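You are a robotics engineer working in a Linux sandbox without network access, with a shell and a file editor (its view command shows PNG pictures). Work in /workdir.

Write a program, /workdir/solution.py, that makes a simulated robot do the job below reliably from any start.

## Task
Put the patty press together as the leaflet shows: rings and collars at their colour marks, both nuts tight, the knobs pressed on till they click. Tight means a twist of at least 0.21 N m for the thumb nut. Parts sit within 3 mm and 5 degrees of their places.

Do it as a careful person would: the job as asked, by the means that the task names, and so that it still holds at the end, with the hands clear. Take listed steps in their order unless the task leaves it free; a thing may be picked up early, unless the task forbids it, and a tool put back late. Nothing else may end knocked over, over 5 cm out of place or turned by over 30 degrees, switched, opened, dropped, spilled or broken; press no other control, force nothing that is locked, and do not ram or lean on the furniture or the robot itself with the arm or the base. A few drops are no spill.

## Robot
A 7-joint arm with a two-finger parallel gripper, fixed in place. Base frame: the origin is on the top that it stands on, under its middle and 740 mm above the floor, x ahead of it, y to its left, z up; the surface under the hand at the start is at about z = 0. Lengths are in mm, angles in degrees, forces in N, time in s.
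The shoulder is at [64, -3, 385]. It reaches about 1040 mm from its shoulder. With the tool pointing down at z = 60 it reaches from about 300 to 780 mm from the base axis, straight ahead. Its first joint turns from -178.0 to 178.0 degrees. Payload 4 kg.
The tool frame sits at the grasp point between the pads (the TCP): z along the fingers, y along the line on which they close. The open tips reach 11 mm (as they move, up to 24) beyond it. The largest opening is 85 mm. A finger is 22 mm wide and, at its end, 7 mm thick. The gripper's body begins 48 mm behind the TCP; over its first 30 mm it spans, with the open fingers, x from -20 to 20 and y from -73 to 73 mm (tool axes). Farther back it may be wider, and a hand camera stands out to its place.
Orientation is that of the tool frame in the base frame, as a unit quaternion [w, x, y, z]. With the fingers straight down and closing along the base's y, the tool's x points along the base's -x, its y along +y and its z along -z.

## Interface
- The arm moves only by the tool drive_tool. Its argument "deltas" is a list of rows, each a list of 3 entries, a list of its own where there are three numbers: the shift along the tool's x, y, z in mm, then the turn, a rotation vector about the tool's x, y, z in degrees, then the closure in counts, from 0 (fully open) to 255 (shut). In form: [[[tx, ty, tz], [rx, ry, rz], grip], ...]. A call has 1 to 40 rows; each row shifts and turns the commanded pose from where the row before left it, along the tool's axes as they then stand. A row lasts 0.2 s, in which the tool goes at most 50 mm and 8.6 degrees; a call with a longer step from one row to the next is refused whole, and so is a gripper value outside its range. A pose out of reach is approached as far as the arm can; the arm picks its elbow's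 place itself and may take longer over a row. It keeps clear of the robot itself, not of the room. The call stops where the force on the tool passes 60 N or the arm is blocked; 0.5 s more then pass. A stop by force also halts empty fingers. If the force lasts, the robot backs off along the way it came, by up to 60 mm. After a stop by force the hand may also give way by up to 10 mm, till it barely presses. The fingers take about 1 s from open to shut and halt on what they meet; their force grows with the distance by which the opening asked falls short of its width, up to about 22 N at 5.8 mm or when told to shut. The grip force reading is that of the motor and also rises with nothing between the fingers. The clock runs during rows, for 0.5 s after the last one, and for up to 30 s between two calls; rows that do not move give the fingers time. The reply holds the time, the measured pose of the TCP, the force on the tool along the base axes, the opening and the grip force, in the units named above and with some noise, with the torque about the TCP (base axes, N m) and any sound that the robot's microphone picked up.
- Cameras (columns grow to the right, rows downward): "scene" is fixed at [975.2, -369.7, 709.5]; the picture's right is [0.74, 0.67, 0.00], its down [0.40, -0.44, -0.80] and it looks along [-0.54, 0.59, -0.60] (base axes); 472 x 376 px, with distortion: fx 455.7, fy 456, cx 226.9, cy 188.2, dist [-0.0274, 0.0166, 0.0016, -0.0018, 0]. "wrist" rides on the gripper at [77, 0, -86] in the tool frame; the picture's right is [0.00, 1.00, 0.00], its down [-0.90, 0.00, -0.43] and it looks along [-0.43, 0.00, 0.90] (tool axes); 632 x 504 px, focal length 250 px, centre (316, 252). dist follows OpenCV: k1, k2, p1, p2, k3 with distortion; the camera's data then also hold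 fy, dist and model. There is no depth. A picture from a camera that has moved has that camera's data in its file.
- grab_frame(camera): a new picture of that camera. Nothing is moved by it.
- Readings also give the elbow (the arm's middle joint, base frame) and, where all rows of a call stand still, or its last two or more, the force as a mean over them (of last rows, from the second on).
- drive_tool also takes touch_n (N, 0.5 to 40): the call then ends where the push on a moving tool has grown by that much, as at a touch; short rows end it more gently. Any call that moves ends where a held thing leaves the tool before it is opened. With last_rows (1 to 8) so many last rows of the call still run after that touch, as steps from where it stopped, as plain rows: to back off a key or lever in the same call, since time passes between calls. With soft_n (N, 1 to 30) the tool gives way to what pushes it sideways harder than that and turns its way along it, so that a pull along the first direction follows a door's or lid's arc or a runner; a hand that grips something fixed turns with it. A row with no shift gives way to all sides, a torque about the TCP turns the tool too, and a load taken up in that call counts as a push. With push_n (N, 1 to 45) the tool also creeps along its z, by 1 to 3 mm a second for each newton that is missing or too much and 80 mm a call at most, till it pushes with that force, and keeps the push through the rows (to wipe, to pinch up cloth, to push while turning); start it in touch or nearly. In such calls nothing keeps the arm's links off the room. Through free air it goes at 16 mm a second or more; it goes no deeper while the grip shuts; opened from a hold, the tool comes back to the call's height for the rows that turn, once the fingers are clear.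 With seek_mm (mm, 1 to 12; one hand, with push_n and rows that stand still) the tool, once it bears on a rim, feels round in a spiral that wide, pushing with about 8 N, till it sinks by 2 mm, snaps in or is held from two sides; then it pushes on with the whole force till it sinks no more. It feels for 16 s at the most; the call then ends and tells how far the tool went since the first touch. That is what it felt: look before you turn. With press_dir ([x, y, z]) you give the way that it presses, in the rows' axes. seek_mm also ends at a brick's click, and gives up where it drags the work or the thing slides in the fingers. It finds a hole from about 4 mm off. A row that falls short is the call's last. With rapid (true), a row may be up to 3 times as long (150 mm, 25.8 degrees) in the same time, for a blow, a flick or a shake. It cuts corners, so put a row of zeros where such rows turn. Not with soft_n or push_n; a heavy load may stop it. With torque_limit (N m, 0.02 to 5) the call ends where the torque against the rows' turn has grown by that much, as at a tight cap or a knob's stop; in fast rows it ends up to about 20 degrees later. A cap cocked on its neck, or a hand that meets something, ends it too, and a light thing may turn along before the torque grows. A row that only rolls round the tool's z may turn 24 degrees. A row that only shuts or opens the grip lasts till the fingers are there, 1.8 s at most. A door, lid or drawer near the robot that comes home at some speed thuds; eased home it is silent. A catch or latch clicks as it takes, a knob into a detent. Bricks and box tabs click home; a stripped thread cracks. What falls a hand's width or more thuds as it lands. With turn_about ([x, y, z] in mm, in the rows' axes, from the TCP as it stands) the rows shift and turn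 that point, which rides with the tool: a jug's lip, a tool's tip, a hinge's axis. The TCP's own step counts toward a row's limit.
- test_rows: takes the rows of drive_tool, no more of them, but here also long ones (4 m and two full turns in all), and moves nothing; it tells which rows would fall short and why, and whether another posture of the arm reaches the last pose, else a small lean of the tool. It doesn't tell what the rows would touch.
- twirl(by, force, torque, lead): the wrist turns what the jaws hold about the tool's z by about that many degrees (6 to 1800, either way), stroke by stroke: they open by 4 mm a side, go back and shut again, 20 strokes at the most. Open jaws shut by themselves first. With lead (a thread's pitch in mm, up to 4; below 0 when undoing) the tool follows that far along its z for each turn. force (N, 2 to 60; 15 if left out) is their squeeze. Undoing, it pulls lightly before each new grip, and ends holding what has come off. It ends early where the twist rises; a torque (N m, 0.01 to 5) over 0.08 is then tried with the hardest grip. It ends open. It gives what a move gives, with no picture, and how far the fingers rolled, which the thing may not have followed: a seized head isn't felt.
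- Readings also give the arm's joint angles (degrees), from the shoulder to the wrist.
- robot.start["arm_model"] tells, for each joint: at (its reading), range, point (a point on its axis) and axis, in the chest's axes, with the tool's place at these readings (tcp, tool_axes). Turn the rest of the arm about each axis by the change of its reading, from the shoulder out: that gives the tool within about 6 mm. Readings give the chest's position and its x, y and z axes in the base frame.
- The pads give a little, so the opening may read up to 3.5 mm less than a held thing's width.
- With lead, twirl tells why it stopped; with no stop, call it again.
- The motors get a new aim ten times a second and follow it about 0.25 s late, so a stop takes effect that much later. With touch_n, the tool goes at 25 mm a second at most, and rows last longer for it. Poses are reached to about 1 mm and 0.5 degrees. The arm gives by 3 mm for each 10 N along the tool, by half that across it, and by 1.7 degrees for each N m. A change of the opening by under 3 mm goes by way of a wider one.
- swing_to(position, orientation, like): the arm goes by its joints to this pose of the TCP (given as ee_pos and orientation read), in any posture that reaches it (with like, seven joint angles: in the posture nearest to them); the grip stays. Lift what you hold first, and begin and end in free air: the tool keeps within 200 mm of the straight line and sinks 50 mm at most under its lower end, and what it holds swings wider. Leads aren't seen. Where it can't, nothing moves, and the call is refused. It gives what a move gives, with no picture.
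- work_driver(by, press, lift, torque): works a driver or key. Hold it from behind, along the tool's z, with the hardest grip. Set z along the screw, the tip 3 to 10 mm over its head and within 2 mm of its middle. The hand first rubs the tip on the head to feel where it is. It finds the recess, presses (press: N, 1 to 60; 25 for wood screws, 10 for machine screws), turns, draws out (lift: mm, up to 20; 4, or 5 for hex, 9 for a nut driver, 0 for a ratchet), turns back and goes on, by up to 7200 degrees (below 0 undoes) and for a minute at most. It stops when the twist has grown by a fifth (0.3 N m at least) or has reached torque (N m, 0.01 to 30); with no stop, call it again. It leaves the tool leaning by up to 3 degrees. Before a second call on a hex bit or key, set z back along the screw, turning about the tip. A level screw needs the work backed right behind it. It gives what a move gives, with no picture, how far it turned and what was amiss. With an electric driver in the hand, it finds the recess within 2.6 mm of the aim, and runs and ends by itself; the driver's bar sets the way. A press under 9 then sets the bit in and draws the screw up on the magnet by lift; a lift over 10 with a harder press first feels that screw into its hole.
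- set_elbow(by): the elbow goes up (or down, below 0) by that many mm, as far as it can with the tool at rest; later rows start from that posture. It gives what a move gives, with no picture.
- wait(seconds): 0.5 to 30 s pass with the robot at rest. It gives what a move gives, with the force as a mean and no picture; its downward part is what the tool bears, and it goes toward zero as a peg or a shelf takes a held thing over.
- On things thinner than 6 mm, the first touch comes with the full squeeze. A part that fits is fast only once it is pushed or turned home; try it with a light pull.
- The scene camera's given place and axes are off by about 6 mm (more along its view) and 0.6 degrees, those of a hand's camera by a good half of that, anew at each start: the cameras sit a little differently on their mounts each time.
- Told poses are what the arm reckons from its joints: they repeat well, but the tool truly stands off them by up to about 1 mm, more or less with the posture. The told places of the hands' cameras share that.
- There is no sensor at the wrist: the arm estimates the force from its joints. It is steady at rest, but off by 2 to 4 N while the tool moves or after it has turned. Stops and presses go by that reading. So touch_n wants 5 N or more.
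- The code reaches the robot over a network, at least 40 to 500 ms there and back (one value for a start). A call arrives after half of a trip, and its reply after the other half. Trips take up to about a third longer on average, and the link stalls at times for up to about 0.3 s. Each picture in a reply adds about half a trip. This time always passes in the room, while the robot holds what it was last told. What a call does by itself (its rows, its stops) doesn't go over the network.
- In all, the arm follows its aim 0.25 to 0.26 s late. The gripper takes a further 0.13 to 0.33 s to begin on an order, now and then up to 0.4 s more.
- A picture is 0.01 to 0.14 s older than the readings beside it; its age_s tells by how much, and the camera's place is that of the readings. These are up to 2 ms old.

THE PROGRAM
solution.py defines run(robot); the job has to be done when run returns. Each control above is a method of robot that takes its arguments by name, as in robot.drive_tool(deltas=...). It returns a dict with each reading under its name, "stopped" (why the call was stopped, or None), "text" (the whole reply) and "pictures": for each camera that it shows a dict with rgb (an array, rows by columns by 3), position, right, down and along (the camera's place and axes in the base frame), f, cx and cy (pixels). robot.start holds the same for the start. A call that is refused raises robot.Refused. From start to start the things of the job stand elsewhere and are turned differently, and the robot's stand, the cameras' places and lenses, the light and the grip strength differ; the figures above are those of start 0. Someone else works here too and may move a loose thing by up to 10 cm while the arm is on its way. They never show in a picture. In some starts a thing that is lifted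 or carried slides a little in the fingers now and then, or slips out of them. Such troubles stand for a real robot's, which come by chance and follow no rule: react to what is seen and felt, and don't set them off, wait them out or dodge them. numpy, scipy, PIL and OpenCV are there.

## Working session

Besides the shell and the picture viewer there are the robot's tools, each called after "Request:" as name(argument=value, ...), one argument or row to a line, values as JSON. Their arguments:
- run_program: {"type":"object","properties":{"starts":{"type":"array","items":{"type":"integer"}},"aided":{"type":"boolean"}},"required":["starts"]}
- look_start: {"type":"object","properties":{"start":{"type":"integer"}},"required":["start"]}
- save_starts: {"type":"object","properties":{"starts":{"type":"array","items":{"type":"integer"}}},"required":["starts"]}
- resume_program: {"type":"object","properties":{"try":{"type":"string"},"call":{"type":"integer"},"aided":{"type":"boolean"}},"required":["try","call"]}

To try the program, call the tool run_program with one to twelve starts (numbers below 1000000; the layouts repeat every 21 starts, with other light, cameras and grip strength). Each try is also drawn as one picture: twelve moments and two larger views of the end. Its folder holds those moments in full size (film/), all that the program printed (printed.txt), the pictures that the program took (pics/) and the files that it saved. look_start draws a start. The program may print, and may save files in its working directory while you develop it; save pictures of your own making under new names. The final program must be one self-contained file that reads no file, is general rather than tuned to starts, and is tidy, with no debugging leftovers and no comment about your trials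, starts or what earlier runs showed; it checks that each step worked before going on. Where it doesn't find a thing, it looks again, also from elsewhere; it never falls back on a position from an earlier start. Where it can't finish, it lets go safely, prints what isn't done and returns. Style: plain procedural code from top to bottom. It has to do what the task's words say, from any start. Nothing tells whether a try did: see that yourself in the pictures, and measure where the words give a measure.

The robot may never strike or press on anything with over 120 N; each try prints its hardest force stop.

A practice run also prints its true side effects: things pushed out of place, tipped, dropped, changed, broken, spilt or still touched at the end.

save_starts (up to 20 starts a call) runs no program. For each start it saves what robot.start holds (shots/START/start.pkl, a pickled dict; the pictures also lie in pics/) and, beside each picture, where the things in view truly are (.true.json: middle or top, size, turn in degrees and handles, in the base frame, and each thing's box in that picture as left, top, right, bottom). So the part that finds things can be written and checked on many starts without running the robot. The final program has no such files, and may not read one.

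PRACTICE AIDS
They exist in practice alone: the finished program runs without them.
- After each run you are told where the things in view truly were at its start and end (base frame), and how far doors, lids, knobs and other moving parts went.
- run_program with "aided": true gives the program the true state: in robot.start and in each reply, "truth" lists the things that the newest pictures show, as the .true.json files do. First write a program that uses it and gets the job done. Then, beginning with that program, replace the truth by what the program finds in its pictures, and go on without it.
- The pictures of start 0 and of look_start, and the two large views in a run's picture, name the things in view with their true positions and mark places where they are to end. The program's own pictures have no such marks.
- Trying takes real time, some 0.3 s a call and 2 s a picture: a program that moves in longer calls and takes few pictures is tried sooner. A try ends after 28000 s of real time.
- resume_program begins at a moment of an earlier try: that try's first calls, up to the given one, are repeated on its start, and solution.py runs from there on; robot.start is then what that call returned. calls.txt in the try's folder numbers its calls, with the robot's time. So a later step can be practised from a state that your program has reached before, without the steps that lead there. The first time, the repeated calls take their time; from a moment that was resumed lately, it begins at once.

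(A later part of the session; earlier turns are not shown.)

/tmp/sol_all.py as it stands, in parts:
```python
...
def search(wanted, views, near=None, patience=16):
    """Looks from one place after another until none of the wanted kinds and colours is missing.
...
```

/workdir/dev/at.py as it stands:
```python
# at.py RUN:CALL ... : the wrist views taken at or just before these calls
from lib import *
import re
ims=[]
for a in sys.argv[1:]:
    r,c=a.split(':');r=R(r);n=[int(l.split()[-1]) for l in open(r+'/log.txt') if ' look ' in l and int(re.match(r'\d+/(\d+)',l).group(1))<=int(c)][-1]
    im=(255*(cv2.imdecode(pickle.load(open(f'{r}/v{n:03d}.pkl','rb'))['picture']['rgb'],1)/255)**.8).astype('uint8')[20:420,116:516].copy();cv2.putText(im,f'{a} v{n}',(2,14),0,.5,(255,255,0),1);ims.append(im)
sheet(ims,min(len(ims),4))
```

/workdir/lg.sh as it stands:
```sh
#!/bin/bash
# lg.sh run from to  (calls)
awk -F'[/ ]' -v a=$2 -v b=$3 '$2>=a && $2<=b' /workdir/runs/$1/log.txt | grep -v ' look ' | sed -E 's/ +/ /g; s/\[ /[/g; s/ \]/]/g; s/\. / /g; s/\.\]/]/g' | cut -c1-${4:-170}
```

Request:
run_program(
  starts=[334,336,337,338,340,341,342,343,344,345,346,347],
  aided=true,
)

```text
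start 334: the program ran to its end; ended at 1018 s after 476 calls; force stops 0; side effects: none; picture: runs/035_start334/film.png
truly, at the start (base frame, mm): press base middle [403.0, 133.0, 49.0], turned -87.0 degrees; mould disc middle [-172.0, 449.0, 6.0], turned -67.0 degrees; red mould ring middle [237.0, 332.0, 16.0], turned -26.0 degrees; press plunger middle [-151.0, 262.0, 42.0], turned -22.0 degrees; red stem collar middle [606.0, 159.0, 11.0], turned 173.0 degrees; mould disc middle [-48.0, 437.0, 14.0], turned -168.0 degrees; yellow mould ring middle [-52.0, 320.0, 24.0], turned 0.0 degrees; press plunger middle [42.0, 394.0, 50.0], turned 70.0 degrees; yellow stem collar middle [649.0, 216.0, 15.0], turned -3.0 degrees; mould disc middle [113.0, 374.0, 14.0], turned -83.0 degrees; green mould ring middle [35.0, 320.0, 24.0], turned 0.0 degrees; press plunger middle [252.0, 216.0, 42.0], turned 158.0 degrees; green stem collar middle [568.0, 172.0, 12.0], turned 5.0 degrees; spacer sleeve middle [801.0, 350.0, 29.0], turned 82.0 degrees; spacer sleeve middle [805.0, 395.0, 10.0], turned -93.0 degrees; press bridge middle [728.0, 317.0, 25.0], turned 87.0 degrees
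truly, at the end (base frame, mm): press base middle [403.0, 133.0, 49.0], turned -87.0 degrees; red mould ring middle [400.0, 200.0, 30.0], turned -74.0 degrees; press plunger middle [407.0, 65.0, 67.0], turned -121.0 degrees; red stem collar middle [399.0, 202.0, 89.0], turned 115.0 degrees; yellow mould ring middle [404.0, 132.0, 30.0], turned -84.0 degrees; press plunger middle [404.0, 133.0, 67.0], turned 2.0 degrees; yellow stem collar middle [404.0, 133.0, 89.0], turned 9.0 degrees; green mould ring middle [407.0, 65.0, 30.0], turned -156.0 degrees; press plunger middle [399.0, 201.0, 67.0], turned 126.0 degrees; green stem collar middle [406.0, 65.0, 89.0], turned 55.0 degrees; spacer sleeve middle [397.0, 253.0, 43.0], turned -40.0 degrees; spacer sleeve middle [410.0, 12.0, 43.0], turned -88.0 degrees; press bridge middle [403.0, 132.0, 77.0], turned 93.0 degrees; plunger knob middle [399.0, 201.0, 111.0], turned -26.0 degrees; plunger knob middle [404.0, 133.0, 111.0], turned -51.0 degrees; plunger knob middle [407.0, 65.0, 111.0], turned 82.0 degrees
The press is put together.
20 fitted; cpu 71 rss 323 | search8@36; setdown True@225; search0@230; setdown True@365; search0@370

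start 336: the program ran to its end; ended at 1024 s after 504 calls; force stops 0; side effects: none; picture: runs/035_start336/film.png
truly, at the start (base frame, mm): press base middle [356.0, 166.0, 49.0], turned -87.0 degrees; mould disc middle [-194.0, 282.0, 6.0], turned 113.0 degrees; red mould ring middle [139.0, 271.0, 24.0], turned -1.0 degrees; press plunger middle [-166.0, 359.0, 42.0], turned -4.0 degrees; red stem collar middle [610.0, 160.0, 15.0], turned 124.0 degrees; mould disc middle [245.0, 118.0, 6.0], turned 39.0 degrees; yellow mould ring middle [-52.0, 270.0, 24.0], turned 0.0 degrees; press plunger middle [-39.0, 347.0, 50.0], turned 130.0 degrees; yellow stem collar middle [657.0, 194.0, 15.0], turned 75.0 degrees; mould disc middle [52.0, 389.0, 14.0], turned -82.0 degrees; green mould ring middle [46.0, 272.0, 24.0], turned -114.0 degrees; press plunger middle [366.0, 350.0, 42.0], turned -177.0 degrees; green stem collar middle [563.0, 132.0, 15.0], turned 2.0 degrees; spacer sleeve middle [447.0, 373.0, 29.0], turned -168.0 degrees; spacer sleeve middle [795.0, 130.0, 29.0], turned 76.0 degrees; press bridge middle [725.0, 275.0, 25.0], turned 90.0 degrees
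truly, at the end (base frame, mm): press base middle [357.0, 166.0, 49.0], turned -87.0 degrees; red mould ring middle [353.0, 234.0, 30.0], turned -86.0 degrees; press plunger middle [360.0, 99.0, 67.0], turned 151.0 degrees; red stem collar middle [352.0, 234.0, 89.0], turned 128.0 degrees; yellow mould ring middle [357.0, 167.0, 30.0], turned -143.0 degrees; press plunger middle [357.0, 166.0, 67.0], turned 17.0 degrees; yellow stem collar middle [357.0, 166.0, 89.0], turned 124.0 degrees; green mould ring middle [360.0, 99.0, 30.0], turned -137.0 degrees; press plunger middle [352.0, 235.0, 67.0], turned 167.0 degrees; green stem collar middle [360.0, 98.0, 89.0], turned -22.0 degrees; spacer sleeve middle [363.0, 46.0, 43.0], turned -91.0 degrees; spacer sleeve middle [350.0, 287.0, 43.0], turned 35.0 degrees; press bridge middle [357.0, 166.0, 77.0], turned 93.0 degrees; plunger knob middle [352.0, 235.0, 111.0], turned -77.0 degrees; plunger knob middle [357.0, 166.0, 111.0], turned -41.0 degrees; plunger knob middle [360.0, 99.0, 111.0], turned -139.0 degrees
The press is put together.
20 fitted; cpu 73 rss 318 | search6@31; travelfail@197; insertfail@197; notfitted sleeve@199; search0@203; pickfail sleeve@234; search0@240; setdown True@256; search0@261; travelfail@353; insertfail@353; search0@358

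start 337: the program ran to its end; ended at 964 s after 494 calls; force stops 0; side effects: none; picture: runs/035_start337/film.png
truly, at the start (base frame, mm): press base middle [335.0, 355.0, 49.0], turned 0.0 degrees; mould disc middle [-161.0, 301.0, 6.0], turned 118.0 degrees; red mould ring middle [149.0, 288.0, 24.0], turned 113.0 degrees; press plunger middle [-170.0, 434.0, 42.0], turned 140.0 degrees; red stem collar middle [607.0, 170.0, 11.0], turned 138.0 degrees; mould disc middle [279.0, 211.0, 6.0], turned -16.0 degrees; yellow mould ring middle [-56.0, 292.0, 24.0], turned 115.0 degrees; press plunger middle [-74.0, 410.0, 50.0], turned -77.0 degrees; yellow stem collar middle [652.0, 242.0, 15.0], turned 15.0 degrees; mould disc middle [266.0, 120.0, 6.0], turned -57.0 degrees; green mould ring middle [39.0, 354.0, 24.0], turned -178.0 degrees; press plunger middle [58.0, 437.0, 50.0], turned 45.0 degrees; green stem collar middle [462.0, 190.0, 7.0], turned -174.0 degrees; spacer sleeve middle [350.0, 166.0, 29.0], turned -75.0 degrees; spacer sleeve middle [415.0, 243.0, 29.0], turned 136.0 degrees; press bridge middle [730.0, 331.0, 25.0], turned 93.0 degrees
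truly, at the end (base frame, mm): press base middle [335.0, 355.0, 49.0], turned 0.0 degrees; red mould ring middle [268.0, 355.0, 30.0], turned 83.0 degrees; press plunger middle [405.0, 356.0, 67.0], turned 106.0 degrees; red stem collar middle [268.0, 356.0, 89.0], turned 169.0 degrees; yellow mould ring middle [335.0, 356.0, 30.0], turned 39.0 degrees; press plunger middle [268.0, 355.0, 67.0], turned 155.0 degrees; yellow stem collar middle [335.0, 356.0, 89.0], turned 6.0 degrees; green mould ring middle [404.0, 356.0, 30.0], turned 147.0 degrees; press plunger middle [335.0, 356.0, 67.0], turned 15.0 degrees; green stem collar middle [404.0, 356.0, 89.0], turned 177.0 degrees; press bridge middle [336.0, 355.0, 77.0], turned -180.0 degrees; plunger knob middle [335.0, 356.0, 111.0], turned 150.0 degrees; plunger knob middle [268.0, 355.0, 111.0], turned -6.0 degrees; plunger knob middle [405.0, 356.0, 111.0], turned 59.0 degrees; thumb nut middle [215.0, 355.0, 90.0], turned 93.0 degrees; thumb nut middle [455.0, 355.0, 90.0], turned 21.0 degrees
The press is put together.
20 fitted; cpu 78 rss 313 | search4@26; pickfail plunger@178; search2@188; pickfail plunger@199; search2@209; pickfail plunger@220; search2@230; slid plunger [ 0.7 -0.1 -2.4]@244; slid sleeve [-0.  -0.   2.5]@279

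start 338: the program ran to its end; ended at 843 s after 430 calls; force stops 0; side effects: none; picture: runs/035_start338/film.png
truly, at the start (base frame, mm): press base middle [488.0, 14.0, 49.0], turned -45.0 degrees; mould disc middle [138.0, 383.0, 6.0], turned -67.0 degrees; red mould ring middle [341.0, 16.0, 16.0], turned 29.0 degrees; press plunger middle [220.0, 377.0, 47.0], turned 96.0 degrees; red stem collar middle [591.0, -266.0, 15.0], turned -18.0 degrees; mould disc middle [352.0, 299.0, 14.0], turned -45.0 degrees; yellow mould ring middle [189.0, 263.0, 24.0], turned -45.0 degrees; press plunger middle [297.0, 119.0, 50.0], turned -112.0 degrees; yellow stem collar middle [584.0, -326.0, 15.0], turned -111.0 degrees; mould disc middle [350.0, -129.0, 6.0], turned -51.0 degrees; green mould ring middle [351.0, 191.0, 24.0], turned -126.0 degrees; press plunger middle [260.0, 290.0, 50.0], turned -122.0 degrees; green stem collar middle [465.0, -184.0, 7.0], turned -156.0 degrees; spacer sleeve middle [466.0, -262.0, 29.0], turned -28.0 degrees; spacer sleeve middle [651.0, -28.0, 29.0], turned 33.0 degrees; press bridge middle [743.0, -283.0, 25.0], turned 45.0 degrees
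truly, at the end (base frame, mm): press base middle [488.0, 14.0, 49.0], turned -45.0 degrees; red mould ring middle [440.0, 62.0, 30.0], turned 10.0 degrees; press plunger middle [536.0, -33.0, 67.0], turned 91.0 degrees; red stem collar middle [440.0, 62.0, 89.0], turned 73.0 degrees; yellow mould ring middle [489.0, 14.0, 30.0], turned -106.0 degrees; press plunger middle [489.0, 14.0, 67.0], turned -152.0 degrees; yellow stem collar middle [488.0, 14.0, 89.0], turned -38.0 degrees; green mould ring middle [535.0, -34.0, 30.0], turned 164.0 degrees; press plunger middle [440.0, 63.0, 67.0], turned 149.0 degrees; green stem collar middle [536.0, -33.0, 89.0], turned -138.0 degrees; spacer sleeve middle [573.0, -70.0, 43.0], turned 11.0 degrees; spacer sleeve middle [403.0, 99.0, 43.0], turned 95.0 degrees; press bridge middle [488.0, 13.0, 77.0], turned 135.0 degrees; plunger knob middle [489.0, 14.0, 111.0], turned -58.0 degrees; plunger knob middle [440.0, 63.0, 111.0], turned -62.0 degrees; plunger knob middle [536.0, -33.0, 111.0], turned -172.0 degrees
The press is put together.
20 fitted; cpu 61 rss 299 | search6@30; slid ring [-0.   0.   5.9]@127

start 340: the program ran to its end; ended at 1146 s after 545 calls; force stops 0; side effects: none; picture: runs/035_start340/film.png
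truly, at the start (base frame, mm): press base middle [331.0, 250.0, 49.0], turned 91.0 degrees; mould disc middle [-25.0, 410.0, 14.0], turned 86.0 degrees; red mould ring middle [108.0, 295.0, 24.0], turned 30.0 degrees; press plunger middle [-221.0, 389.0, 42.0], turned 25.0 degrees; red stem collar middle [520.0, 122.0, 11.0], turned -111.0 degrees; mould disc middle [208.0, 371.0, 6.0], turned -28.0 degrees; yellow mould ring middle [-155.0, 268.0, 23.0], turned -10.0 degrees; press plunger middle [269.0, 61.0, 42.0], turned -30.0 degrees; yellow stem collar middle [580.0, 144.0, 15.0], turned -75.0 degrees; green mould ring middle [-35.0, 317.0, 24.0], turned 105.0 degrees; press plunger middle [89.0, 403.0, 50.0], turned -17.0 degrees; green stem collar middle [421.0, 208.0, 7.0], turned 127.0 degrees; spacer sleeve middle [597.0, -17.0, 29.0], turned 89.0 degrees; spacer sleeve middle [430.0, 98.0, 29.0], turned 153.0 degrees; press bridge middle [675.0, 275.0, 25.0], turned 90.0 degrees; plunger knob middle [477.0, 228.0, 21.0], turned 92.0 degrees
truly, at the end (base frame, mm): press base middle [331.0, 250.0, 49.0], turned 91.0 degrees; red mould ring middle [332.0, 182.0, 30.0], turned 3.0 degrees; press plunger middle [331.0, 319.0, 67.0], turned -18.0 degrees; red stem collar middle [331.0, 183.0, 89.0], turned -72.0 degrees; yellow mould ring middle [330.0, 250.0, 30.0], turned -95.0 degrees; press plunger middle [331.0, 251.0, 67.0], turned -47.0 degrees; yellow stem collar middle [331.0, 251.0, 89.0], turned -74.0 degrees; green mould ring middle [330.0, 319.0, 30.0], turned 46.0 degrees; press plunger middle [332.0, 183.0, 67.0], turned -72.0 degrees; green stem collar middle [330.0, 319.0, 89.0], turned 153.0 degrees; spacer sleeve middle [329.0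, 370.0, 43.0], turned 71.0 degrees; spacer sleeve middle [333.0, 130.0, 43.0], turned 163.0 degrees; press bridge middle [331.0, 250.0, 77.0], turned 91.0 degrees; plunger knob middle [332.0, 183.0, 111.0], turned 74.0 degrees; plunger knob middle [331.0, 251.0, 111.0], turned 36.0 degrees; plunger knob middle [331.0, 319.0, 111.0], turned 27.0 degrees
The press is put together.
20 fitted; cpu 186 rss 359 | search4@27; slid disc [-0.   0.   1.5]@54; slid disc [ 0.  -0.1  1.7]@56; slid disc [-0.5  0.  -1.1]@72; pickfail plunger@134; search0@139; slid plunger [0.  0.  2.6]@151; travelfail@186; insertfail@186; notfitted plunger@189; search16['plunger']@226; search10@263; setdown True@277; search0@282

start 341: the program ran to its end; ended at 924 s after 457 calls; force stops 0; side effects: none; picture: runs/035_start341/film.png
truly, at the start (base frame, mm): press base middle [335.0, 355.0, 49.0], turned 0.0 degrees; mould disc middle [50.0, 290.0, 14.0], turned 90.0 degrees; red stem collar middle [593.0, 244.0, 15.0], turned -129.0 degrees; mould disc middle [219.0, 249.0, 6.0], turned -26.0 degrees; yellow stem collar middle [633.0, 182.0, 15.0], turned -129.0 degrees; mould disc middle [209.0, 129.0, 6.0], turned -91.0 degrees; press plunger middle [369.0, 147.0, 42.0], turned 178.0 degrees; green stem collar middle [553.0, 236.0, 15.0], turned 88.0 degrees; spacer sleeve middle [327.0, 198.0, 29.0], turned -80.0 degrees; spacer sleeve middle [423.0, 213.0, 29.0], turned -124.0 degrees; press bridge middle [725.0, 325.0, 25.0], turned 90.0 degrees; plunger knob middle [537.0, 317.0, 21.0], turned 101.0 degrees; plunger knob middle [596.0, 290.0, 21.0], turned 0.0 degrees; plunger knob middle [643.0, 270.0, 21.0], turned 96.0 degrees; thumb nut middle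 [497.0, 422.0, 11.0], turned 54.0 degrees; thumb nut middle [589.0, 381.0, 16.0], turned -13.0 degrees
truly, at the end (base frame, mm): press base middle [335.0, 355.0, 49.0], turned 0.0 degrees; red mould ring middle [267.0, 356.0, 30.0], turned -57.0 degrees; press plunger middle [403.0, 356.0, 67.0], turned 152.0 degrees; red stem collar middle [266.0, 356.0, 89.0], turned -138.0 degrees; yellow mould ring middle [335.0, 354.0, 30.0], turned 6.0 degrees; press plunger middle [334.0, 354.0, 67.0], turned 138.0 degrees; yellow stem collar middle [334.0, 354.0, 89.0], turned -57.0 degrees; green mould ring middle [403.0, 355.0, 30.0], turned 74.0 degrees; press plunger middle [266.0, 355.0, 67.0], turned -139.0 degrees; green stem collar middle [403.0, 355.0, 89.0], turned 106.0 degrees; spacer sleeve middle [214.0, 355.0, 43.0], turned -53.0 degrees; spacer sleeve middle [455.0, 355.0, 43.0], turned -106.0 degrees; press bridge middle [335.0, 355.0, 77.0], turned -180.0 degrees; plunger knob middle [266.0, 355.0, 111.0], turned 101.0 degrees; plunger knob middle [334.0, 354.0, 111.0], turned 19.0 degrees; plunger knob middle [403.0, 356.0, 111.0], turned 151.0 degrees
The press is put together.
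20 fitted; cpu 67 rss 316 | search6@33; setdown True@302; search2@311

start 342: the program ran to its end; ended at 1333 s after 582 calls; force stops 0; side effects: none; picture: runs/035_start342/film.png
truly, at the start (base frame, mm): press base middle [258.0, 281.0, 49.0], turned -92.0 degrees; red mould ring middle [87.0, 296.0, 24.0], turned -115.0 degrees; press plunger middle [-78.0, 417.0, 50.0], turned -131.0 degrees; red stem collar middle [566.0, 251.0, 15.0], turned -178.0 degrees; mould disc middle [94.0, 387.0, 14.0], turned 45.0 degrees; yellow mould ring middle [-102.0, 304.0, 24.0], turned 0.0 degrees; press plunger middle [12.0, 388.0, 50.0], turned 21.0 degrees; yellow stem collar middle [604.0, 236.0, 15.0], turned -69.0 degrees; mould disc middle [-193.0, 260.0, 6.0], turned -70.0 degrees; green mould ring middle [-8.0, 309.0, 24.0], turned 107.0 degrees; press plunger middle [-196.0, 435.0, 42.0], turned 71.0 degrees; green stem collar middle [491.0, 231.0, 15.0], turned 40.0 degrees; spacer sleeve middle [538.0, 407.0, 37.0], turned -151.0 degrees; spacer sleeve middle [420.0, 244.0, 29.0], turned -170.0 degrees; press bridge middle [675.0, 325.0, 25.0], turned 90.0 degrees; plunger knob middle [485.0, 290.0, 21.0], turned 0.0 degrees
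truly, at the end (base frame, mm): press base middle [258.0, 281.0, 49.0], turned -92.0 degrees; red mould ring middle [262.0, 350.0, 30.0], turned 126.0 degrees; press plunger middle [259.0, 281.0, 67.0], turned -177.0 degrees; red stem collar middle [261.0, 349.0, 89.0], turned -72.0 degrees; yellow mould ring middle [259.0, 282.0, 30.0], turned -154.0 degrees; press plunger middle [261.0, 349.0, 67.0], turned -80.0 degrees; yellow stem collar middle [259.0, 282.0, 89.0], turned -88.0 degrees; green mould ring middle [258.0, 213.0, 30.0], turned 85.0 degrees; press plunger middle [258.0, 213.0, 67.0], turned -45.0 degrees; green stem collar middle [257.0, 214.0, 89.0], turned -15.0 degrees; spacer sleeve middle [262.0, 401.0, 43.0], turned -170.0 degrees; spacer sleeve middle [255.0, 161.0, 43.0], turned 179.0 degrees; press bridge middle [258.0, 281.0, 77.0], turned 88.0 degrees; plunger knob middle [258.0, 213.0, 111.0], turned 53.0 degrees; plunger knob middle [261.0, 349.0, 111.0], turned 35.0 degrees; plunger knob middle [259.0, 281.0, 111.0], turned -20.0 degrees
The press is put together.
20 fitted; cpu 166 rss 371 | search10@39; travelfail@87; insertfail@87; notfitted disc@89; search8@110; pickfail disc@115; search6@132; setdown True@148; search0@153; slid plunger [ 0.1 -0.   1.4]@254; travelfail@289; insertfail@289; search0@294; disturbed False 5@304; setdown True@338; search0@343; disturbed False 4@351; pickfail knob@525; search0@529

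start 343: the program ran to its end; ended at 940 s after 537 calls; force stops 0; side effects: none; picture: runs/035_start343/film.png
truly, at the start (base frame, mm): press base middle [351.0, 262.0, 49.0], turned 84.0 degrees; mould disc middle [-219.0, 450.0, 6.0], turned -39.0 degrees; red mould ring middle [100.0, 294.0, 24.0], turned 171.0 degrees; press plunger middle [-49.0, 444.0, 50.0], turned -43.0 degrees; red stem collar middle [552.0, 167.0, 7.0], turned 134.0 degrees; mould disc middle [185.0, 235.0, 6.0], turned -136.0 degrees; yellow mould ring middle [-165.0, 330.0, 21.0], turned 106.0 degrees; press plunger middle [73.0, 388.0, 50.0], turned -31.0 degrees; yellow stem collar middle [632.0, 195.0, 15.0], turned -16.0 degrees; mould disc middle [169.0, 386.0, 6.0], turned -103.0 degrees; green mould ring middle [-30.0, 329.0, 24.0], turned 179.0 degrees; press plunger middle [185.0, 95.0, 42.0], turned 171.0 degrees; green stem collar middle [485.0, 220.0, 15.0], turned 0.0 degrees; spacer sleeve middle [567.0, 570.0, 29.0], turned 19.0 degrees; spacer sleeve middle [763.0, 374.0, 29.0], turned 41.0 degrees; press bridge middle [675.0, 325.0, 25.0], turned 90.0 degrees
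truly, at the end (base frame, mm): press base middle [351.0, 262.0, 49.0], turned 84.0 degrees; red mould ring middle [345.0, 194.0, 30.0], turned 137.0 degrees; press plunger middle [350.0, 262.0, 67.0], turned -140.0 degrees; red stem collar middle [344.0, 194.0, 89.0], turned 173.0 degrees; yellow mould ring middle [351.0, 261.0, 30.0], turned 11.0 degrees; press plunger middle [344.0, 193.0, 67.0], turned -128.0 degrees; yellow stem collar middle [351.0, 262.0, 89.0], turned 15.0 degrees; green mould ring middle [358.0, 329.0, 30.0], turned 19.0 degrees; press plunger middle [358.0, 330.0, 67.0], turned -122.0 degrees; green stem collar middle [358.0, 330.0, 89.0], turned 37.0 degrees; spacer sleeve middle [339.0, 142.0, 43.0], turned 63.0 degrees; spacer sleeve middle [364.0, 382.0, 43.0], turned -9.0 degrees; press bridge middle [351.0, 261.0, 77.0], turned 84.0 degrees; plunger knob middle [344.0, 193.0, 111.0], turned 31.0 degrees; plunger knob middle [350.0, 262.0, 111.0], turned -15.0 degrees; plunger knob middle [358.0, 330.0, 111.0], turned -155.0 degrees
The press is put together.
20 fitted; cpu 127 rss 362 | search14@48; slid disc [-0.1 -0.1 -4.6]@60; pickfail disc@73; search0@79; slid ring [1.7 0.1 5.4]@144; travelfail@160; insertfail@160; search4@174; pickfail plunger@218; search4@232; slid nut [-0.   0.1  1.9]@331; pickfail nut@367; search2@376; travelfail@512; insertfail@512; notfitted knob@514; search0@518

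start 344: the program ran to its end; ended at 853 s after 450 calls; force stops 0; side effects: none; picture: runs/035_start344/film.png
truly, at the start (base frame, mm): press base middle [341.0, 367.0, 49.0], turned 7.0 degrees; mould disc middle [-81.0, 228.0, 14.0], turned -4.0 degrees; red mould ring middle [90.0, 305.0, 24.0], turned -178.0 degrees; press plunger middle [-87.0, 451.0, 50.0], turned 8.0 degrees; red stem collar middle [555.0, 242.0, 15.0], turned -98.0 degrees; mould disc middle [310.0, 91.0, 6.0], turned 63.0 degrees; yellow mould ring middle [-63.0, 339.0, 24.0], turned -162.0 degrees; press plunger middle [37.0, 450.0, 50.0], turned 146.0 degrees; yellow stem collar middle [630.0, 225.0, 15.0], turned 15.0 degrees; mould disc middle [294.0, 223.0, 6.0], turned 134.0 degrees; green mould ring middle [12.0, 317.0, 24.0], turned -4.0 degrees; press plunger middle [118.0, 408.0, 50.0], turned -80.0 degrees; green stem collar middle [477.0, 263.0, 7.0], turned -21.0 degrees; spacer sleeve middle [419.0, 126.0, 29.0], turned 19.0 degrees; spacer sleeve middle [464.0, 171.0, 29.0], turned 100.0 degrees; press bridge middle [725.0, 325.0, 25.0], turned 90.0 degrees
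truly, at the end (base frame, mm): press base middle [340.0, 367.0, 49.0], turned 7.0 degrees; red mould ring middle [273.0, 358.0, 30.0], turned 82.0 degrees; press plunger middle [408.0, 376.0, 67.0], turned -101.0 degrees; red stem collar middle [273.0, 358.0, 89.0], turned -36.0 degrees; yellow mould ring middle [340.0, 366.0, 30.0], turned 152.0 degrees; press plunger middle [340.0, 366.0, 67.0], turned 116.0 degrees; yellow stem collar middle [340.0, 366.0, 89.0], turned 85.0 degrees; green mould ring middle [408.0, 376.0, 30.0], turned -51.0 degrees; press plunger middle [273.0, 358.0, 67.0], turned -100.0 degrees; green stem collar middle [408.0, 376.0, 89.0], turned 14.0 degrees; spacer sleeve middle [459.0, 382.0, 43.0], turned 70.0 degrees; spacer sleeve middle [221.0, 352.0, 43.0], turned 116.0 degrees; press bridge middle [341.0, 367.0, 77.0], turned -173.0 degrees; plunger knob middle [340.0, 366.0, 111.0], turned 34.0 degrees; plunger knob middle [273.0, 358.0, 111.0], turned 40.0 degrees; plunger knob middle [408.0, 376.0, 111.0], turned -85.0 degrees
The press is put together.
20 fitted; cpu 59 rss 287 | search4@26; setdown True@297; search0@302

start 345: the program ran to its end; ended at 929 s after 491 calls; force stops 0; side effects: none; picture: runs/035_start345/film.png
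truly, at the start (base frame, mm): press base middle [496.0, 18.0, 49.0], turned -40.0 degrees; red mould ring middle [332.0, 159.0, 24.0], turned 40.0 degrees; press plunger middle [153.0, 362.0, 42.0], turned -27.0 degrees; red stem collar middle [563.0, -261.0, 15.0], turned 52.0 degrees; mould disc middle [330.0, -82.0, 6.0], turned 178.0 degrees; yellow mould ring middle [260.0, 253.0, 24.0], turned -158.0 degrees; press plunger middle [287.0, -7.0, 42.0], turned -131.0 degrees; yellow stem collar middle [604.0, -283.0, 15.0], turned -60.0 degrees; mould disc middle [449.0, -133.0, 6.0], turned 179.0 degrees; green mould ring middle [339.0, 307.0, 24.0], turned -147.0 degrees; press plunger middle [409.0, 234.0, 50.0], turned -56.0 degrees; green stem collar middle [500.0, -174.0, 7.0], turned -75.0 degrees; spacer sleeve middle [768.0, -361.0, 10.0], turned 40.0 degrees; spacer sleeve middle [711.0, -216.0, 37.0], turned -57.0 degrees; press bridge middle [743.0, -283.0, 25.0], turned 45.0 degrees; plunger knob middle [583.0, -173.0, 21.0], turned -45.0 degrees
truly, at the end (base frame, mm): press base middle [496.0, 18.0, 49.0], turned -40.0 degrees; red mould ring middle [445.0, 61.0, 30.0], turned 1.0 degrees; press plunger middle [549.0, -25.0, 67.0], turned -124.0 degrees; red stem collar middle [444.0, 62.0, 89.0], turned 57.0 degrees; yellow mould ring middle [496.0, 18.0, 30.0], turned 162.0 degrees; press plunger middle [497.0, 19.0, 67.0], turned -90.0 degrees; yellow stem collar middle [497.0, 19.0, 89.0], turned -64.0 degrees; green mould ring middle [549.0, -24.0, 30.0], turned 139.0 degrees; press plunger middle [444.0, 62.0, 67.0], turned -86.0 degrees; green stem collar middle [550.0, -24.0, 89.0], turned 20.0 degrees; spacer sleeve middle [589.0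, -59.0, 43.0], turned 126.0 degrees; spacer sleeve middle [404.0, 95.0, 43.0], turned -176.0 degrees; press bridge middle [496.0, 18.0, 77.0], turned 140.0 degrees; plunger knob middle [497.0, 19.0, 111.0], turned -4.0 degrees; plunger knob middle [444.0, 62.0, 111.0], turned -58.0 degrees; plunger knob middle [549.0, -25.0, 111.0], turned -66.0 degrees
The press is put together.
20 fitted; cpu 75 rss 342 | search8@35; pickfail plunger@182; search0@187; disturbed False 4@195; setdown True@245; search0@250; pickfail nut@295; search0@300

start 346: the program ran to its end; ended at 786 s after 435 calls; force stops 0; side effects: none; picture: runs/035_start346/film.png
truly, at the start (base frame, mm): press base middle [346.0, 372.0, 49.0], turned -5.0 degrees; mould disc middle [-175.0, 310.0, 6.0], turned 81.0 degrees; red mould ring middle [122.0, 320.0, 24.0], turned 0.0 degrees; press plunger middle [-75.0, 455.0, 50.0], turned 59.0 degrees; red stem collar middle [577.0, 207.0, 15.0], turned -114.0 degrees; mould disc middle [239.0, 230.0, 6.0], turned -107.0 degrees; yellow mould ring middle [-92.0, 298.0, 24.0], turned -114.0 degrees; press plunger middle [21.0, 447.0, 50.0], turned 15.0 degrees; yellow stem collar middle [651.0, 220.0, 15.0], turned 0.0 degrees; mould disc middle [347.0, 189.0, 6.0], turned 78.0 degrees; green mould ring middle [10.0, 299.0, 24.0], turned 172.0 degrees; press plunger middle [122.0, 420.0, 50.0], turned 0.0 degrees; green stem collar middle [507.0, 244.0, 15.0], turned 12.0 degrees; spacer sleeve middle [546.0, 122.0, 29.0], turned 82.0 degrees; spacer sleeve middle [369.0, 270.0, 29.0], turned -20.0 degrees; press bridge middle [725.0, 325.0, 25.0], turned 90.0 degrees
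truly, at the end (base frame, mm): press base middle [346.0, 372.0, 49.0], turned -5.0 degrees; red mould ring middle [279.0, 379.0, 30.0], turned -31.0 degrees; press plunger middle [414.0, 366.0, 67.0], turned -27.0 degrees; red stem collar middle [279.0, 378.0, 89.0], turned 7.0 degrees; mould disc middle [346.0, 372.0, 20.0], turned -148.0 degrees; yellow mould ring middle [346.0, 372.0, 30.0], turned -177.0 degrees; press plunger middle [346.0, 371.0, 67.0], turned -22.0 degrees; yellow stem collar middle [346.0, 372.0, 89.0], turned 75.0 degrees; green mould ring middle [415.0, 366.0, 30.0], turned 82.0 degrees; press plunger middle [279.0, 378.0, 67.0], turned -41.0 degrees; green stem collar middle [415.0, 365.0, 89.0], turned 96.0 degrees; spacer sleeve middle [465.0, 361.0, 43.0], turned 121.0 degrees; spacer sleeve middle [227.0, 383.0, 43.0], turned -10.0 degrees; press bridge middle [346.0, 372.0, 77.0], turned 175.0 degrees; plunger knob middle [279.0, 378.0, 111.0], turned 40.0 degrees; plunger knob middle [414.0, 366.0, 111.0], turned 2.0 degrees
The press is put together.
20 fitted; cpu 61 rss 313 | search6@30; nomove@326; search0@331

start 347: the program ran to its end; ended at 872 s after 482 calls; force stops 0; side effects: none; picture: runs/035_start347/film.png
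truly, at the start (base frame, mm): press base middle [339.0, 369.0, 49.0], turned -5.0 degrees; mould disc middle [196.0, 87.0, 6.0], turned -4.0 degrees; red mould ring middle [139.0, 274.0, 24.0], turned -166.0 degrees; press plunger middle [-119.0, 389.0, 46.0], turned -171.0 degrees; red stem collar middle [586.0, 161.0, 11.0], turned 175.0 degrees; mould disc middle [235.0, 217.0, 6.0], turned -36.0 degrees; yellow mould ring middle [-58.0, 257.0, 24.0], turned 179.0 degrees; press plunger middle [-177.0, 294.0, 42.0], turned 158.0 degrees; yellow stem collar middle [662.0, 186.0, 15.0], turned -113.0 degrees; mould disc middle [399.0, 136.0, 6.0], turned 103.0 degrees; green mould ring middle [30.0, 320.0, 24.0], turned 110.0 degrees; press plunger middle [338.0, 212.0, 42.0], turned -88.0 degrees; green stem collar middle [543.0, 186.0, 15.0], turned 90.0 degrees; spacer sleeve middle [391.0, 224.0, 29.0], turned -95.0 degrees; spacer sleeve middle [533.0, 531.0, 29.0], turned 3.0 degrees; press bridge middle [725.0, 325.0, 25.0], turned 90.0 degrees
truly, at the end (base frame, mm): press base middle [339.0, 369.0, 49.0], turned -5.0 degrees; red mould ring middle [272.0, 375.0, 30.0], turned 143.0 degrees; press plunger middle [407.0, 364.0, 67.0], turned 81.0 degrees; red stem collar middle [272.0, 375.0, 89.0], turned -63.0 degrees; yellow mould ring middle [340.0, 370.0, 30.0], turned 122.0 degrees; press plunger middle [340.0, 370.0, 67.0], turned 55.0 degrees; yellow stem collar middle [340.0, 370.0, 89.0], turned -46.0 degrees; green mould ring middle [407.0, 365.0, 30.0], turned -35.0 degrees; press plunger middle [271.0, 375.0, 67.0], turned -48.0 degrees; green stem collar middle [407.0, 364.0, 89.0], turned 112.0 degrees; spacer sleeve middle [220.0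, 380.0, 43.0], turned -39.0 degrees; spacer sleeve middle [459.0, 360.0, 43.0], turned -3.0 degrees; press bridge middle [338.0, 369.0, 77.0], turned 175.0 degrees; plunger knob middle [340.0, 370.0, 111.0], turned -16.0 degrees; plunger knob middle [271.0, 375.0, 111.0], turned 40.0 degrees; plunger knob middle [407.0, 364.0, 111.0], turned -11.0 degrees
The press is put together.
20 fitted; cpu 82 rss 334 | search10@38; pickfail disc@64; search0@70; setdown True@371; search0@376; pickfail collar@395
```

```bash
cd /workdir; f() { ./lg.sh $1 $2 $3 150 | grep -v 'undist\|swing\|!!\|base T\|fitted T'; echo; }; f 035_start337 170 242 | grep -v 'w 70'; f 035_start340 184 283 | grep -v drive; f 035_start342 86 153 | grep -v 'drive'
```

```text
297/172 sight True plunger [-169.9 435.2 0] t0.0 s0.70 d [-0.7 -1.1 -0]
300/173 drive [-169.9 435.4 118.5] F [-1.6 -3.4 0.9] w 22.1 j [92 -157] 
300/174 sight True plunger [-169.9 435.4 0] t0.0 s0.59 d [-0 0.3 0]
303/175 drive [-169.9 434.9 82] F [2.6 2.5 -2.7] w 22.1 j [93 -160] 
304/176 drive [-169.9 434.9 82.9] F [1.9 1.6 -1.9] w 9.5 j [93 -160] 
307/178 drive [-170.1 435.3 206.4] F [2.3 0.4 -2.1] w 0.0 j [89 -152] stopped in row 6: the held thing left the tool; the commanded pose is 
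308/179 drive [-169.4 434.4 227] F [1.4 1.9 -0.3] w 0.0 j [89 -150] 
309/180 drive [-169.6 434.5 226.7] F [2.3 1.4 0.5] w 22.1 j [89 -150] 
311/181 drive [-169.6 434.5 226.7] F [1.7 1 -0.1] w 69.7 j [89 -150] 
313/183 drive [-170.1 394.9 226.5] F [2.4 1.6 -0.4] w 69.7 j [88 -155] 
319/187 drive [2.5 392.3 216.4] F [0 -0.1 -0.9] w 69.7 j [55 -141] 
319/188 searched [] collar [608.7 173.3 3.2] t30.2 s0.83 plunger [-168.8 437.5 0] t0.0 s0.63
325/190 pick plunger [-168.8 437.5 0] t0.0 s0.63 cost 13 lean 0 w 10 to [405.2 355.6 25] 0.0
344/193 sight True plunger [-169 437.2 0] t0.0 s0.76 d [-0.1 -0.2 0]
347/194 drive [-168.3 436.9 118] F [-0.8 6.9 7.8] w 22.4 j [89 154] 
347/195 sight True plunger [-168.5 437 0] t0.0 s0.66 d [0.5 -0.3 -0]
350/196 drive [-168.1 436.2 82.1] F [-2.3 0 0.1] w 22.4 j [91 151] 
352/197 drive [-168.3 437 82.1] F [-1 0 1.8] w 10.1 j [91 151] 
354/199 drive [-168.8 437.9 212.2] F [-0.3 -0.8 -0.1] w 0.0 j [86 159] stopped in row 6: the held thing left the tool; the commanded pose is 
355/200 drive [-167.9 436.7 226.2] F [-0.8 0.5 -0.6] w 0.0 j [86 160] 
357/201 drive [-168.2 436.5 226.2] F [-0.4 -0.9 -1] w 22.1 j [86 160] 
367/209 searched [] collar [608.7 173.3 3.2] t30.2 s0.83 plunger [-176.4 434.1 0] t0.0 s0.65
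374/211 pick plunger [-176.4 434.1 0] t0.0 s0.65 cost 10 lean 7 w 10 to [405.2 356.4 25] 0.0
381/214 sight True plunger [-176.8 433.7 0] t0.0 s0.63 d [-0.4 -0.4 0]
383/215 drive [-175.5 432.6 119.4] F [0.2 0 2] w 22.1 j [87 158] 
383/216 sight True plunger [-176.8 434.1 0] t0.0 s0.62 d [-0 0.4 0]
387/217 drive [-176 432.4 82.4] F [-1.7 0.2 -1.6] w 22.1 j [89 156] 
388/218 drive [-176 432.6 82.7] F [-1.9 2.2 -1.3] w 10.1 j [89 156] 
390/220 drive [-176 433.2 207.6] F [-0.4 0 -3.5] w 0.0 j [82 165] stopped in row 6: the held thing left the tool; the commanded pose is 
391/221 drive [-176 432.8 226.9] F [0.1 -1.1 -4.1] w 0.0 j [81 167] 
393/222 drive [-176.1 432.8 226.7] F [0.2 -2 -3.8] w 22.1 j [81 167] 
404/230 searched [] collar [608.7 173.3 3.2] t30.2 s0.83 plunger [-177.9 433.5 -0] t0.0 s0.65
409/232 pick plunger [-177.9 433.5 -0] t0.0 s0.65 cost 14 lean 24 w 10 to [405.1 356.2 25] 0.0
420/235 sight True plunger [-178.2 433.5 0] t0.0 s0.82 d [-0.2 0 0]
422/236 drive [-172.3 431.6 121.2] F [0.5 -4.1 -5.5] w 22.4 j [86 51] 
422/237 sight True plunger [-177.1 433.9 0] t0.0 s0.63 d [1 0.4 0]
426/238 drive [-172.5 432.5 78.5] F [0.3 1.2 2.1] w 22.4 j [88 51] 
427/239 drive [-172 432.6 79] F [-0.1 0.3 0.6] w 10.1 j [88 51] 
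430/241 drive [-171.5 431.8 224.1] F [-0.6 -0.2 -1.6] w 10.1 j [82 51] 

354/186 foot [296.8 328.5 141] 1.4
356/189 fitted False plunger [68.3 -0.2 25] t0.0 s0.18
448/226 searched [('plunger', 'steel')] bridge [675.3 275.2 19.2] t0.0 s0.64 sleeve [597.6 -17.1 0] t0.0 s0.72
562/263 searched [] sleeve [597.6 -17.1 0] t0.0 s0.72 plunger [136.3 260.7 25.3] t106.2 s0.41
562/263 pick plunger [136.3 260.7 25.3] t106.2 s0.41 cost 28 lean 77 w 10 to [173 330 17.8] 40.0
567/265 sight True plunger [136.7 261.2 28.1] t106.1 s0.43 d [0.3 0.5 2.8]
570/267 sight True plunger [138.4 259.8 21.7] t97.9 s0.39 d [1.8 -1.5 -6.4]
586/274 held True plunger [40.3 -0 29.1] t103.6 s0.35 was 0.35 d [0.1 0 0]
599/282 searched [] sleeve [597.6 -17.1 0] t0.0 s0.72 plunger [451.6 60.4 0] t0.0 s0.66

237/87 foot [219.9 297.9 169.7] 14.5
239/89 fitted False disc [68 0 14] t0.0 s0.02
280/110 searched [] nut [570.5 455.6 8] t0.0 s0.69 disc [465.6 439.9 28.8] t64.9 s0.47
302/112 pick disc [465.6 439.9 28.8] t64.9 s0.47 cost 34 lean 45 w 46 to [390 140 3] 0.0
311/115 sight False disc [464.7 443.6 25.4] t64.9 s0.20 d [-0.9 3.7 -3.5]
348/132 searched [] nut [570.5 455.6 8] t0.0 s0.69 disc [235.1 311.4 32.3] t162.8 s0.78
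354/134 pick disc [235.1 311.4 32.3] t162.8 s0.78 cost 70 lean 115 w 46 to [385.2 140 22.9] 60.0
364/136 sight True disc [234.6 311 31.3] t163.4 s0.62 d [-0.6 -0.3 -1]
369/138 sight True disc [234.2 311 31.6] t162.6 s0.64 d [-0.4 -0.1 0.3]
388/145 held True disc [-3.5 0 16.6] t66.6 s0.33 was 0.64 d [0.4 -0 -0.1]
403/153 searched [] nut [570.5 455.6 8] t0.0 s0.69 disc [317 100.5 0] t0.0 s0.79
```

```bash
cd /workdir && python - <<'E'
import glob,re,collections
N=collections.Counter();S=collections.Counter();C=collections.Counter()
for f in sorted(glob.glob('runs/0*/log.txt')):
    if int(f[5:8])<20: continue
    L=open(f).read().split('\n');kind=None;ev=[]
    if any('DROP' in l for l in L): continue
    for i,l in enumerate(L):
        m=re.search(r' pick (\w+) \[',l)
        if m: kind=m.group(1);N[kind]+=1
        if 'left the tool' in l:
            (S if 'drive' in l else C)[kind]+=1;ev.append(kind+('^' if 'drive' in l else '>')+l.split()[0].split('/')[1])
    if len(ev)>1: print(f[5:17],ev)
for k in N: print(k,N[k],'lift',S[k],'swing',C[k])
E
cd dev; python at.py '035*337:174' '035*337:177' '035*337:182' '035*337:219' '035*340:265' '035*340:267' '035*340:274' '035*342:115'
```

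```text
021_start105 ['disc>45', 'nut>368', 'knob>547']
030_start234 ['ring>121', 'nut^294']
030_start237 ['disc^47', 'ring>137', 'plunger^204']
032_start315 ['plunger^157', 'collar>373']
032_start324 ['ring>98', 'plunger^184']
034_start331 ['disc>61', 'disc>96', 'ring>185']
034_start335 ['disc^60', 'disc^77']
035_start336 ['sleeve>197', 'sleeve^234', 'nut>353']
035_start337 ['plunger^178', 'plunger^199', 'plunger^220']
035_start342 ['disc>87', 'sleeve>289']
035_start343 ['disc^73', 'ring>160', 'plunger^218', 'knob>512']
disc 286 lift 5 swing 5
ring 271 lift 0 swing 8
plunger 290 lift 11 swing 3
sleeve 188 lift 1 swing 2
bridge 88 lift 1 swing 1
nut 209 lift 3 swing 3
collar 273 lift 0 swing 2
knob 251 lift 0 swing 3
```

View /workdir/pics/a.png

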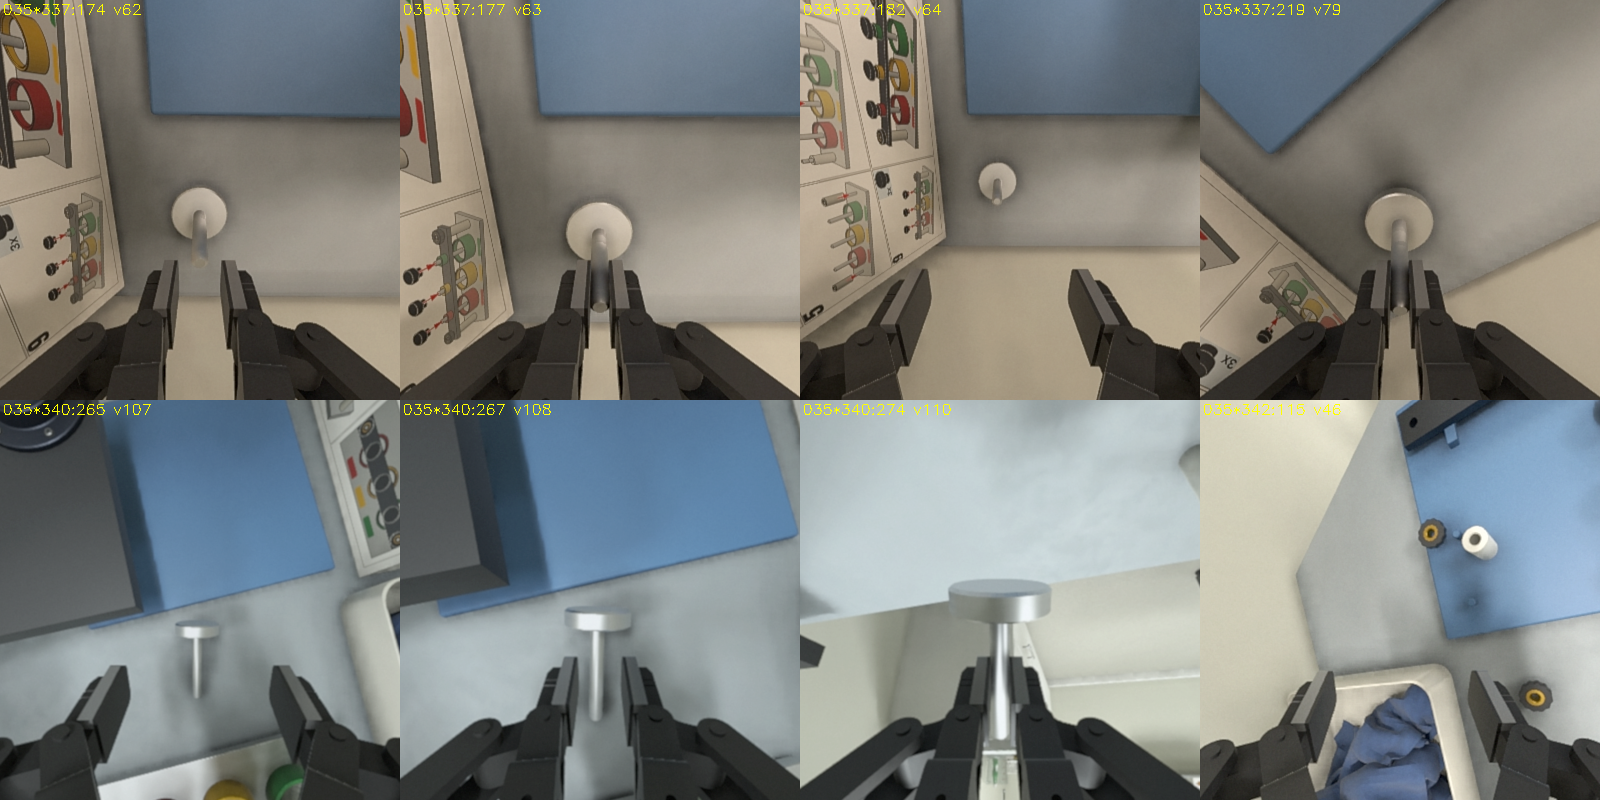

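```bash
cd /workdir && cat src/[0-9]*.py > solution.py && python -m py_compile solution.py && diff -r src /tmp/src_035 && echo same-as-035; grep -n '.\{121,\}' solution.py; grep -n -i 'open(\|pickle\|truth\|DEV\b\|debug' solution.py; grep -n 'print(' solution.py; wc -l solution.py; md5sum solution.py
python - <<'E'
import ast,re
s=open('/workdir/solution.py').read();t=ast.parse(s)
names=[n.name for n in t.body if isinstance(n,ast.FunctionDef)]+[x.id for n in t.body if isinstance(n,ast.Assign) for y in n.targets for x in ast.walk(y) if isinstance(x,ast.Name)]
print('unused:',[n for n in names if len(re.findall(r'\b'+n+r'\b',s))<2 and n!='run'],'dups:',{n for n in names if names.count(n)>1})
E
```

```text
same-as-035
2075:        print("The press is put together.")
2077:        print(f"Not done: {trouble}. Still to be fitted:", ", ".join(kind for kind, _, _ in steps_left()) or "nothing")
2079 solution.py
6f97a414e10e3675fb7ce789efc14293  solution.py
unused: [] dups: set()
```

```bash
cd /workdir && md5sum solution.py && cat src/[0-9]*.py | md5sum && wc -l solution.py && python -c "import ast;ast.parse(open('solution.py').read())" && grep -n "open(\|truth\|imwrite\|pickle" solution.py | head
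```

```text
6f97a414e10e3675fb7ce789efc14293  solution.py
6f97a414e10e3675fb7ce789efc14293  -
2079 solution.py
```

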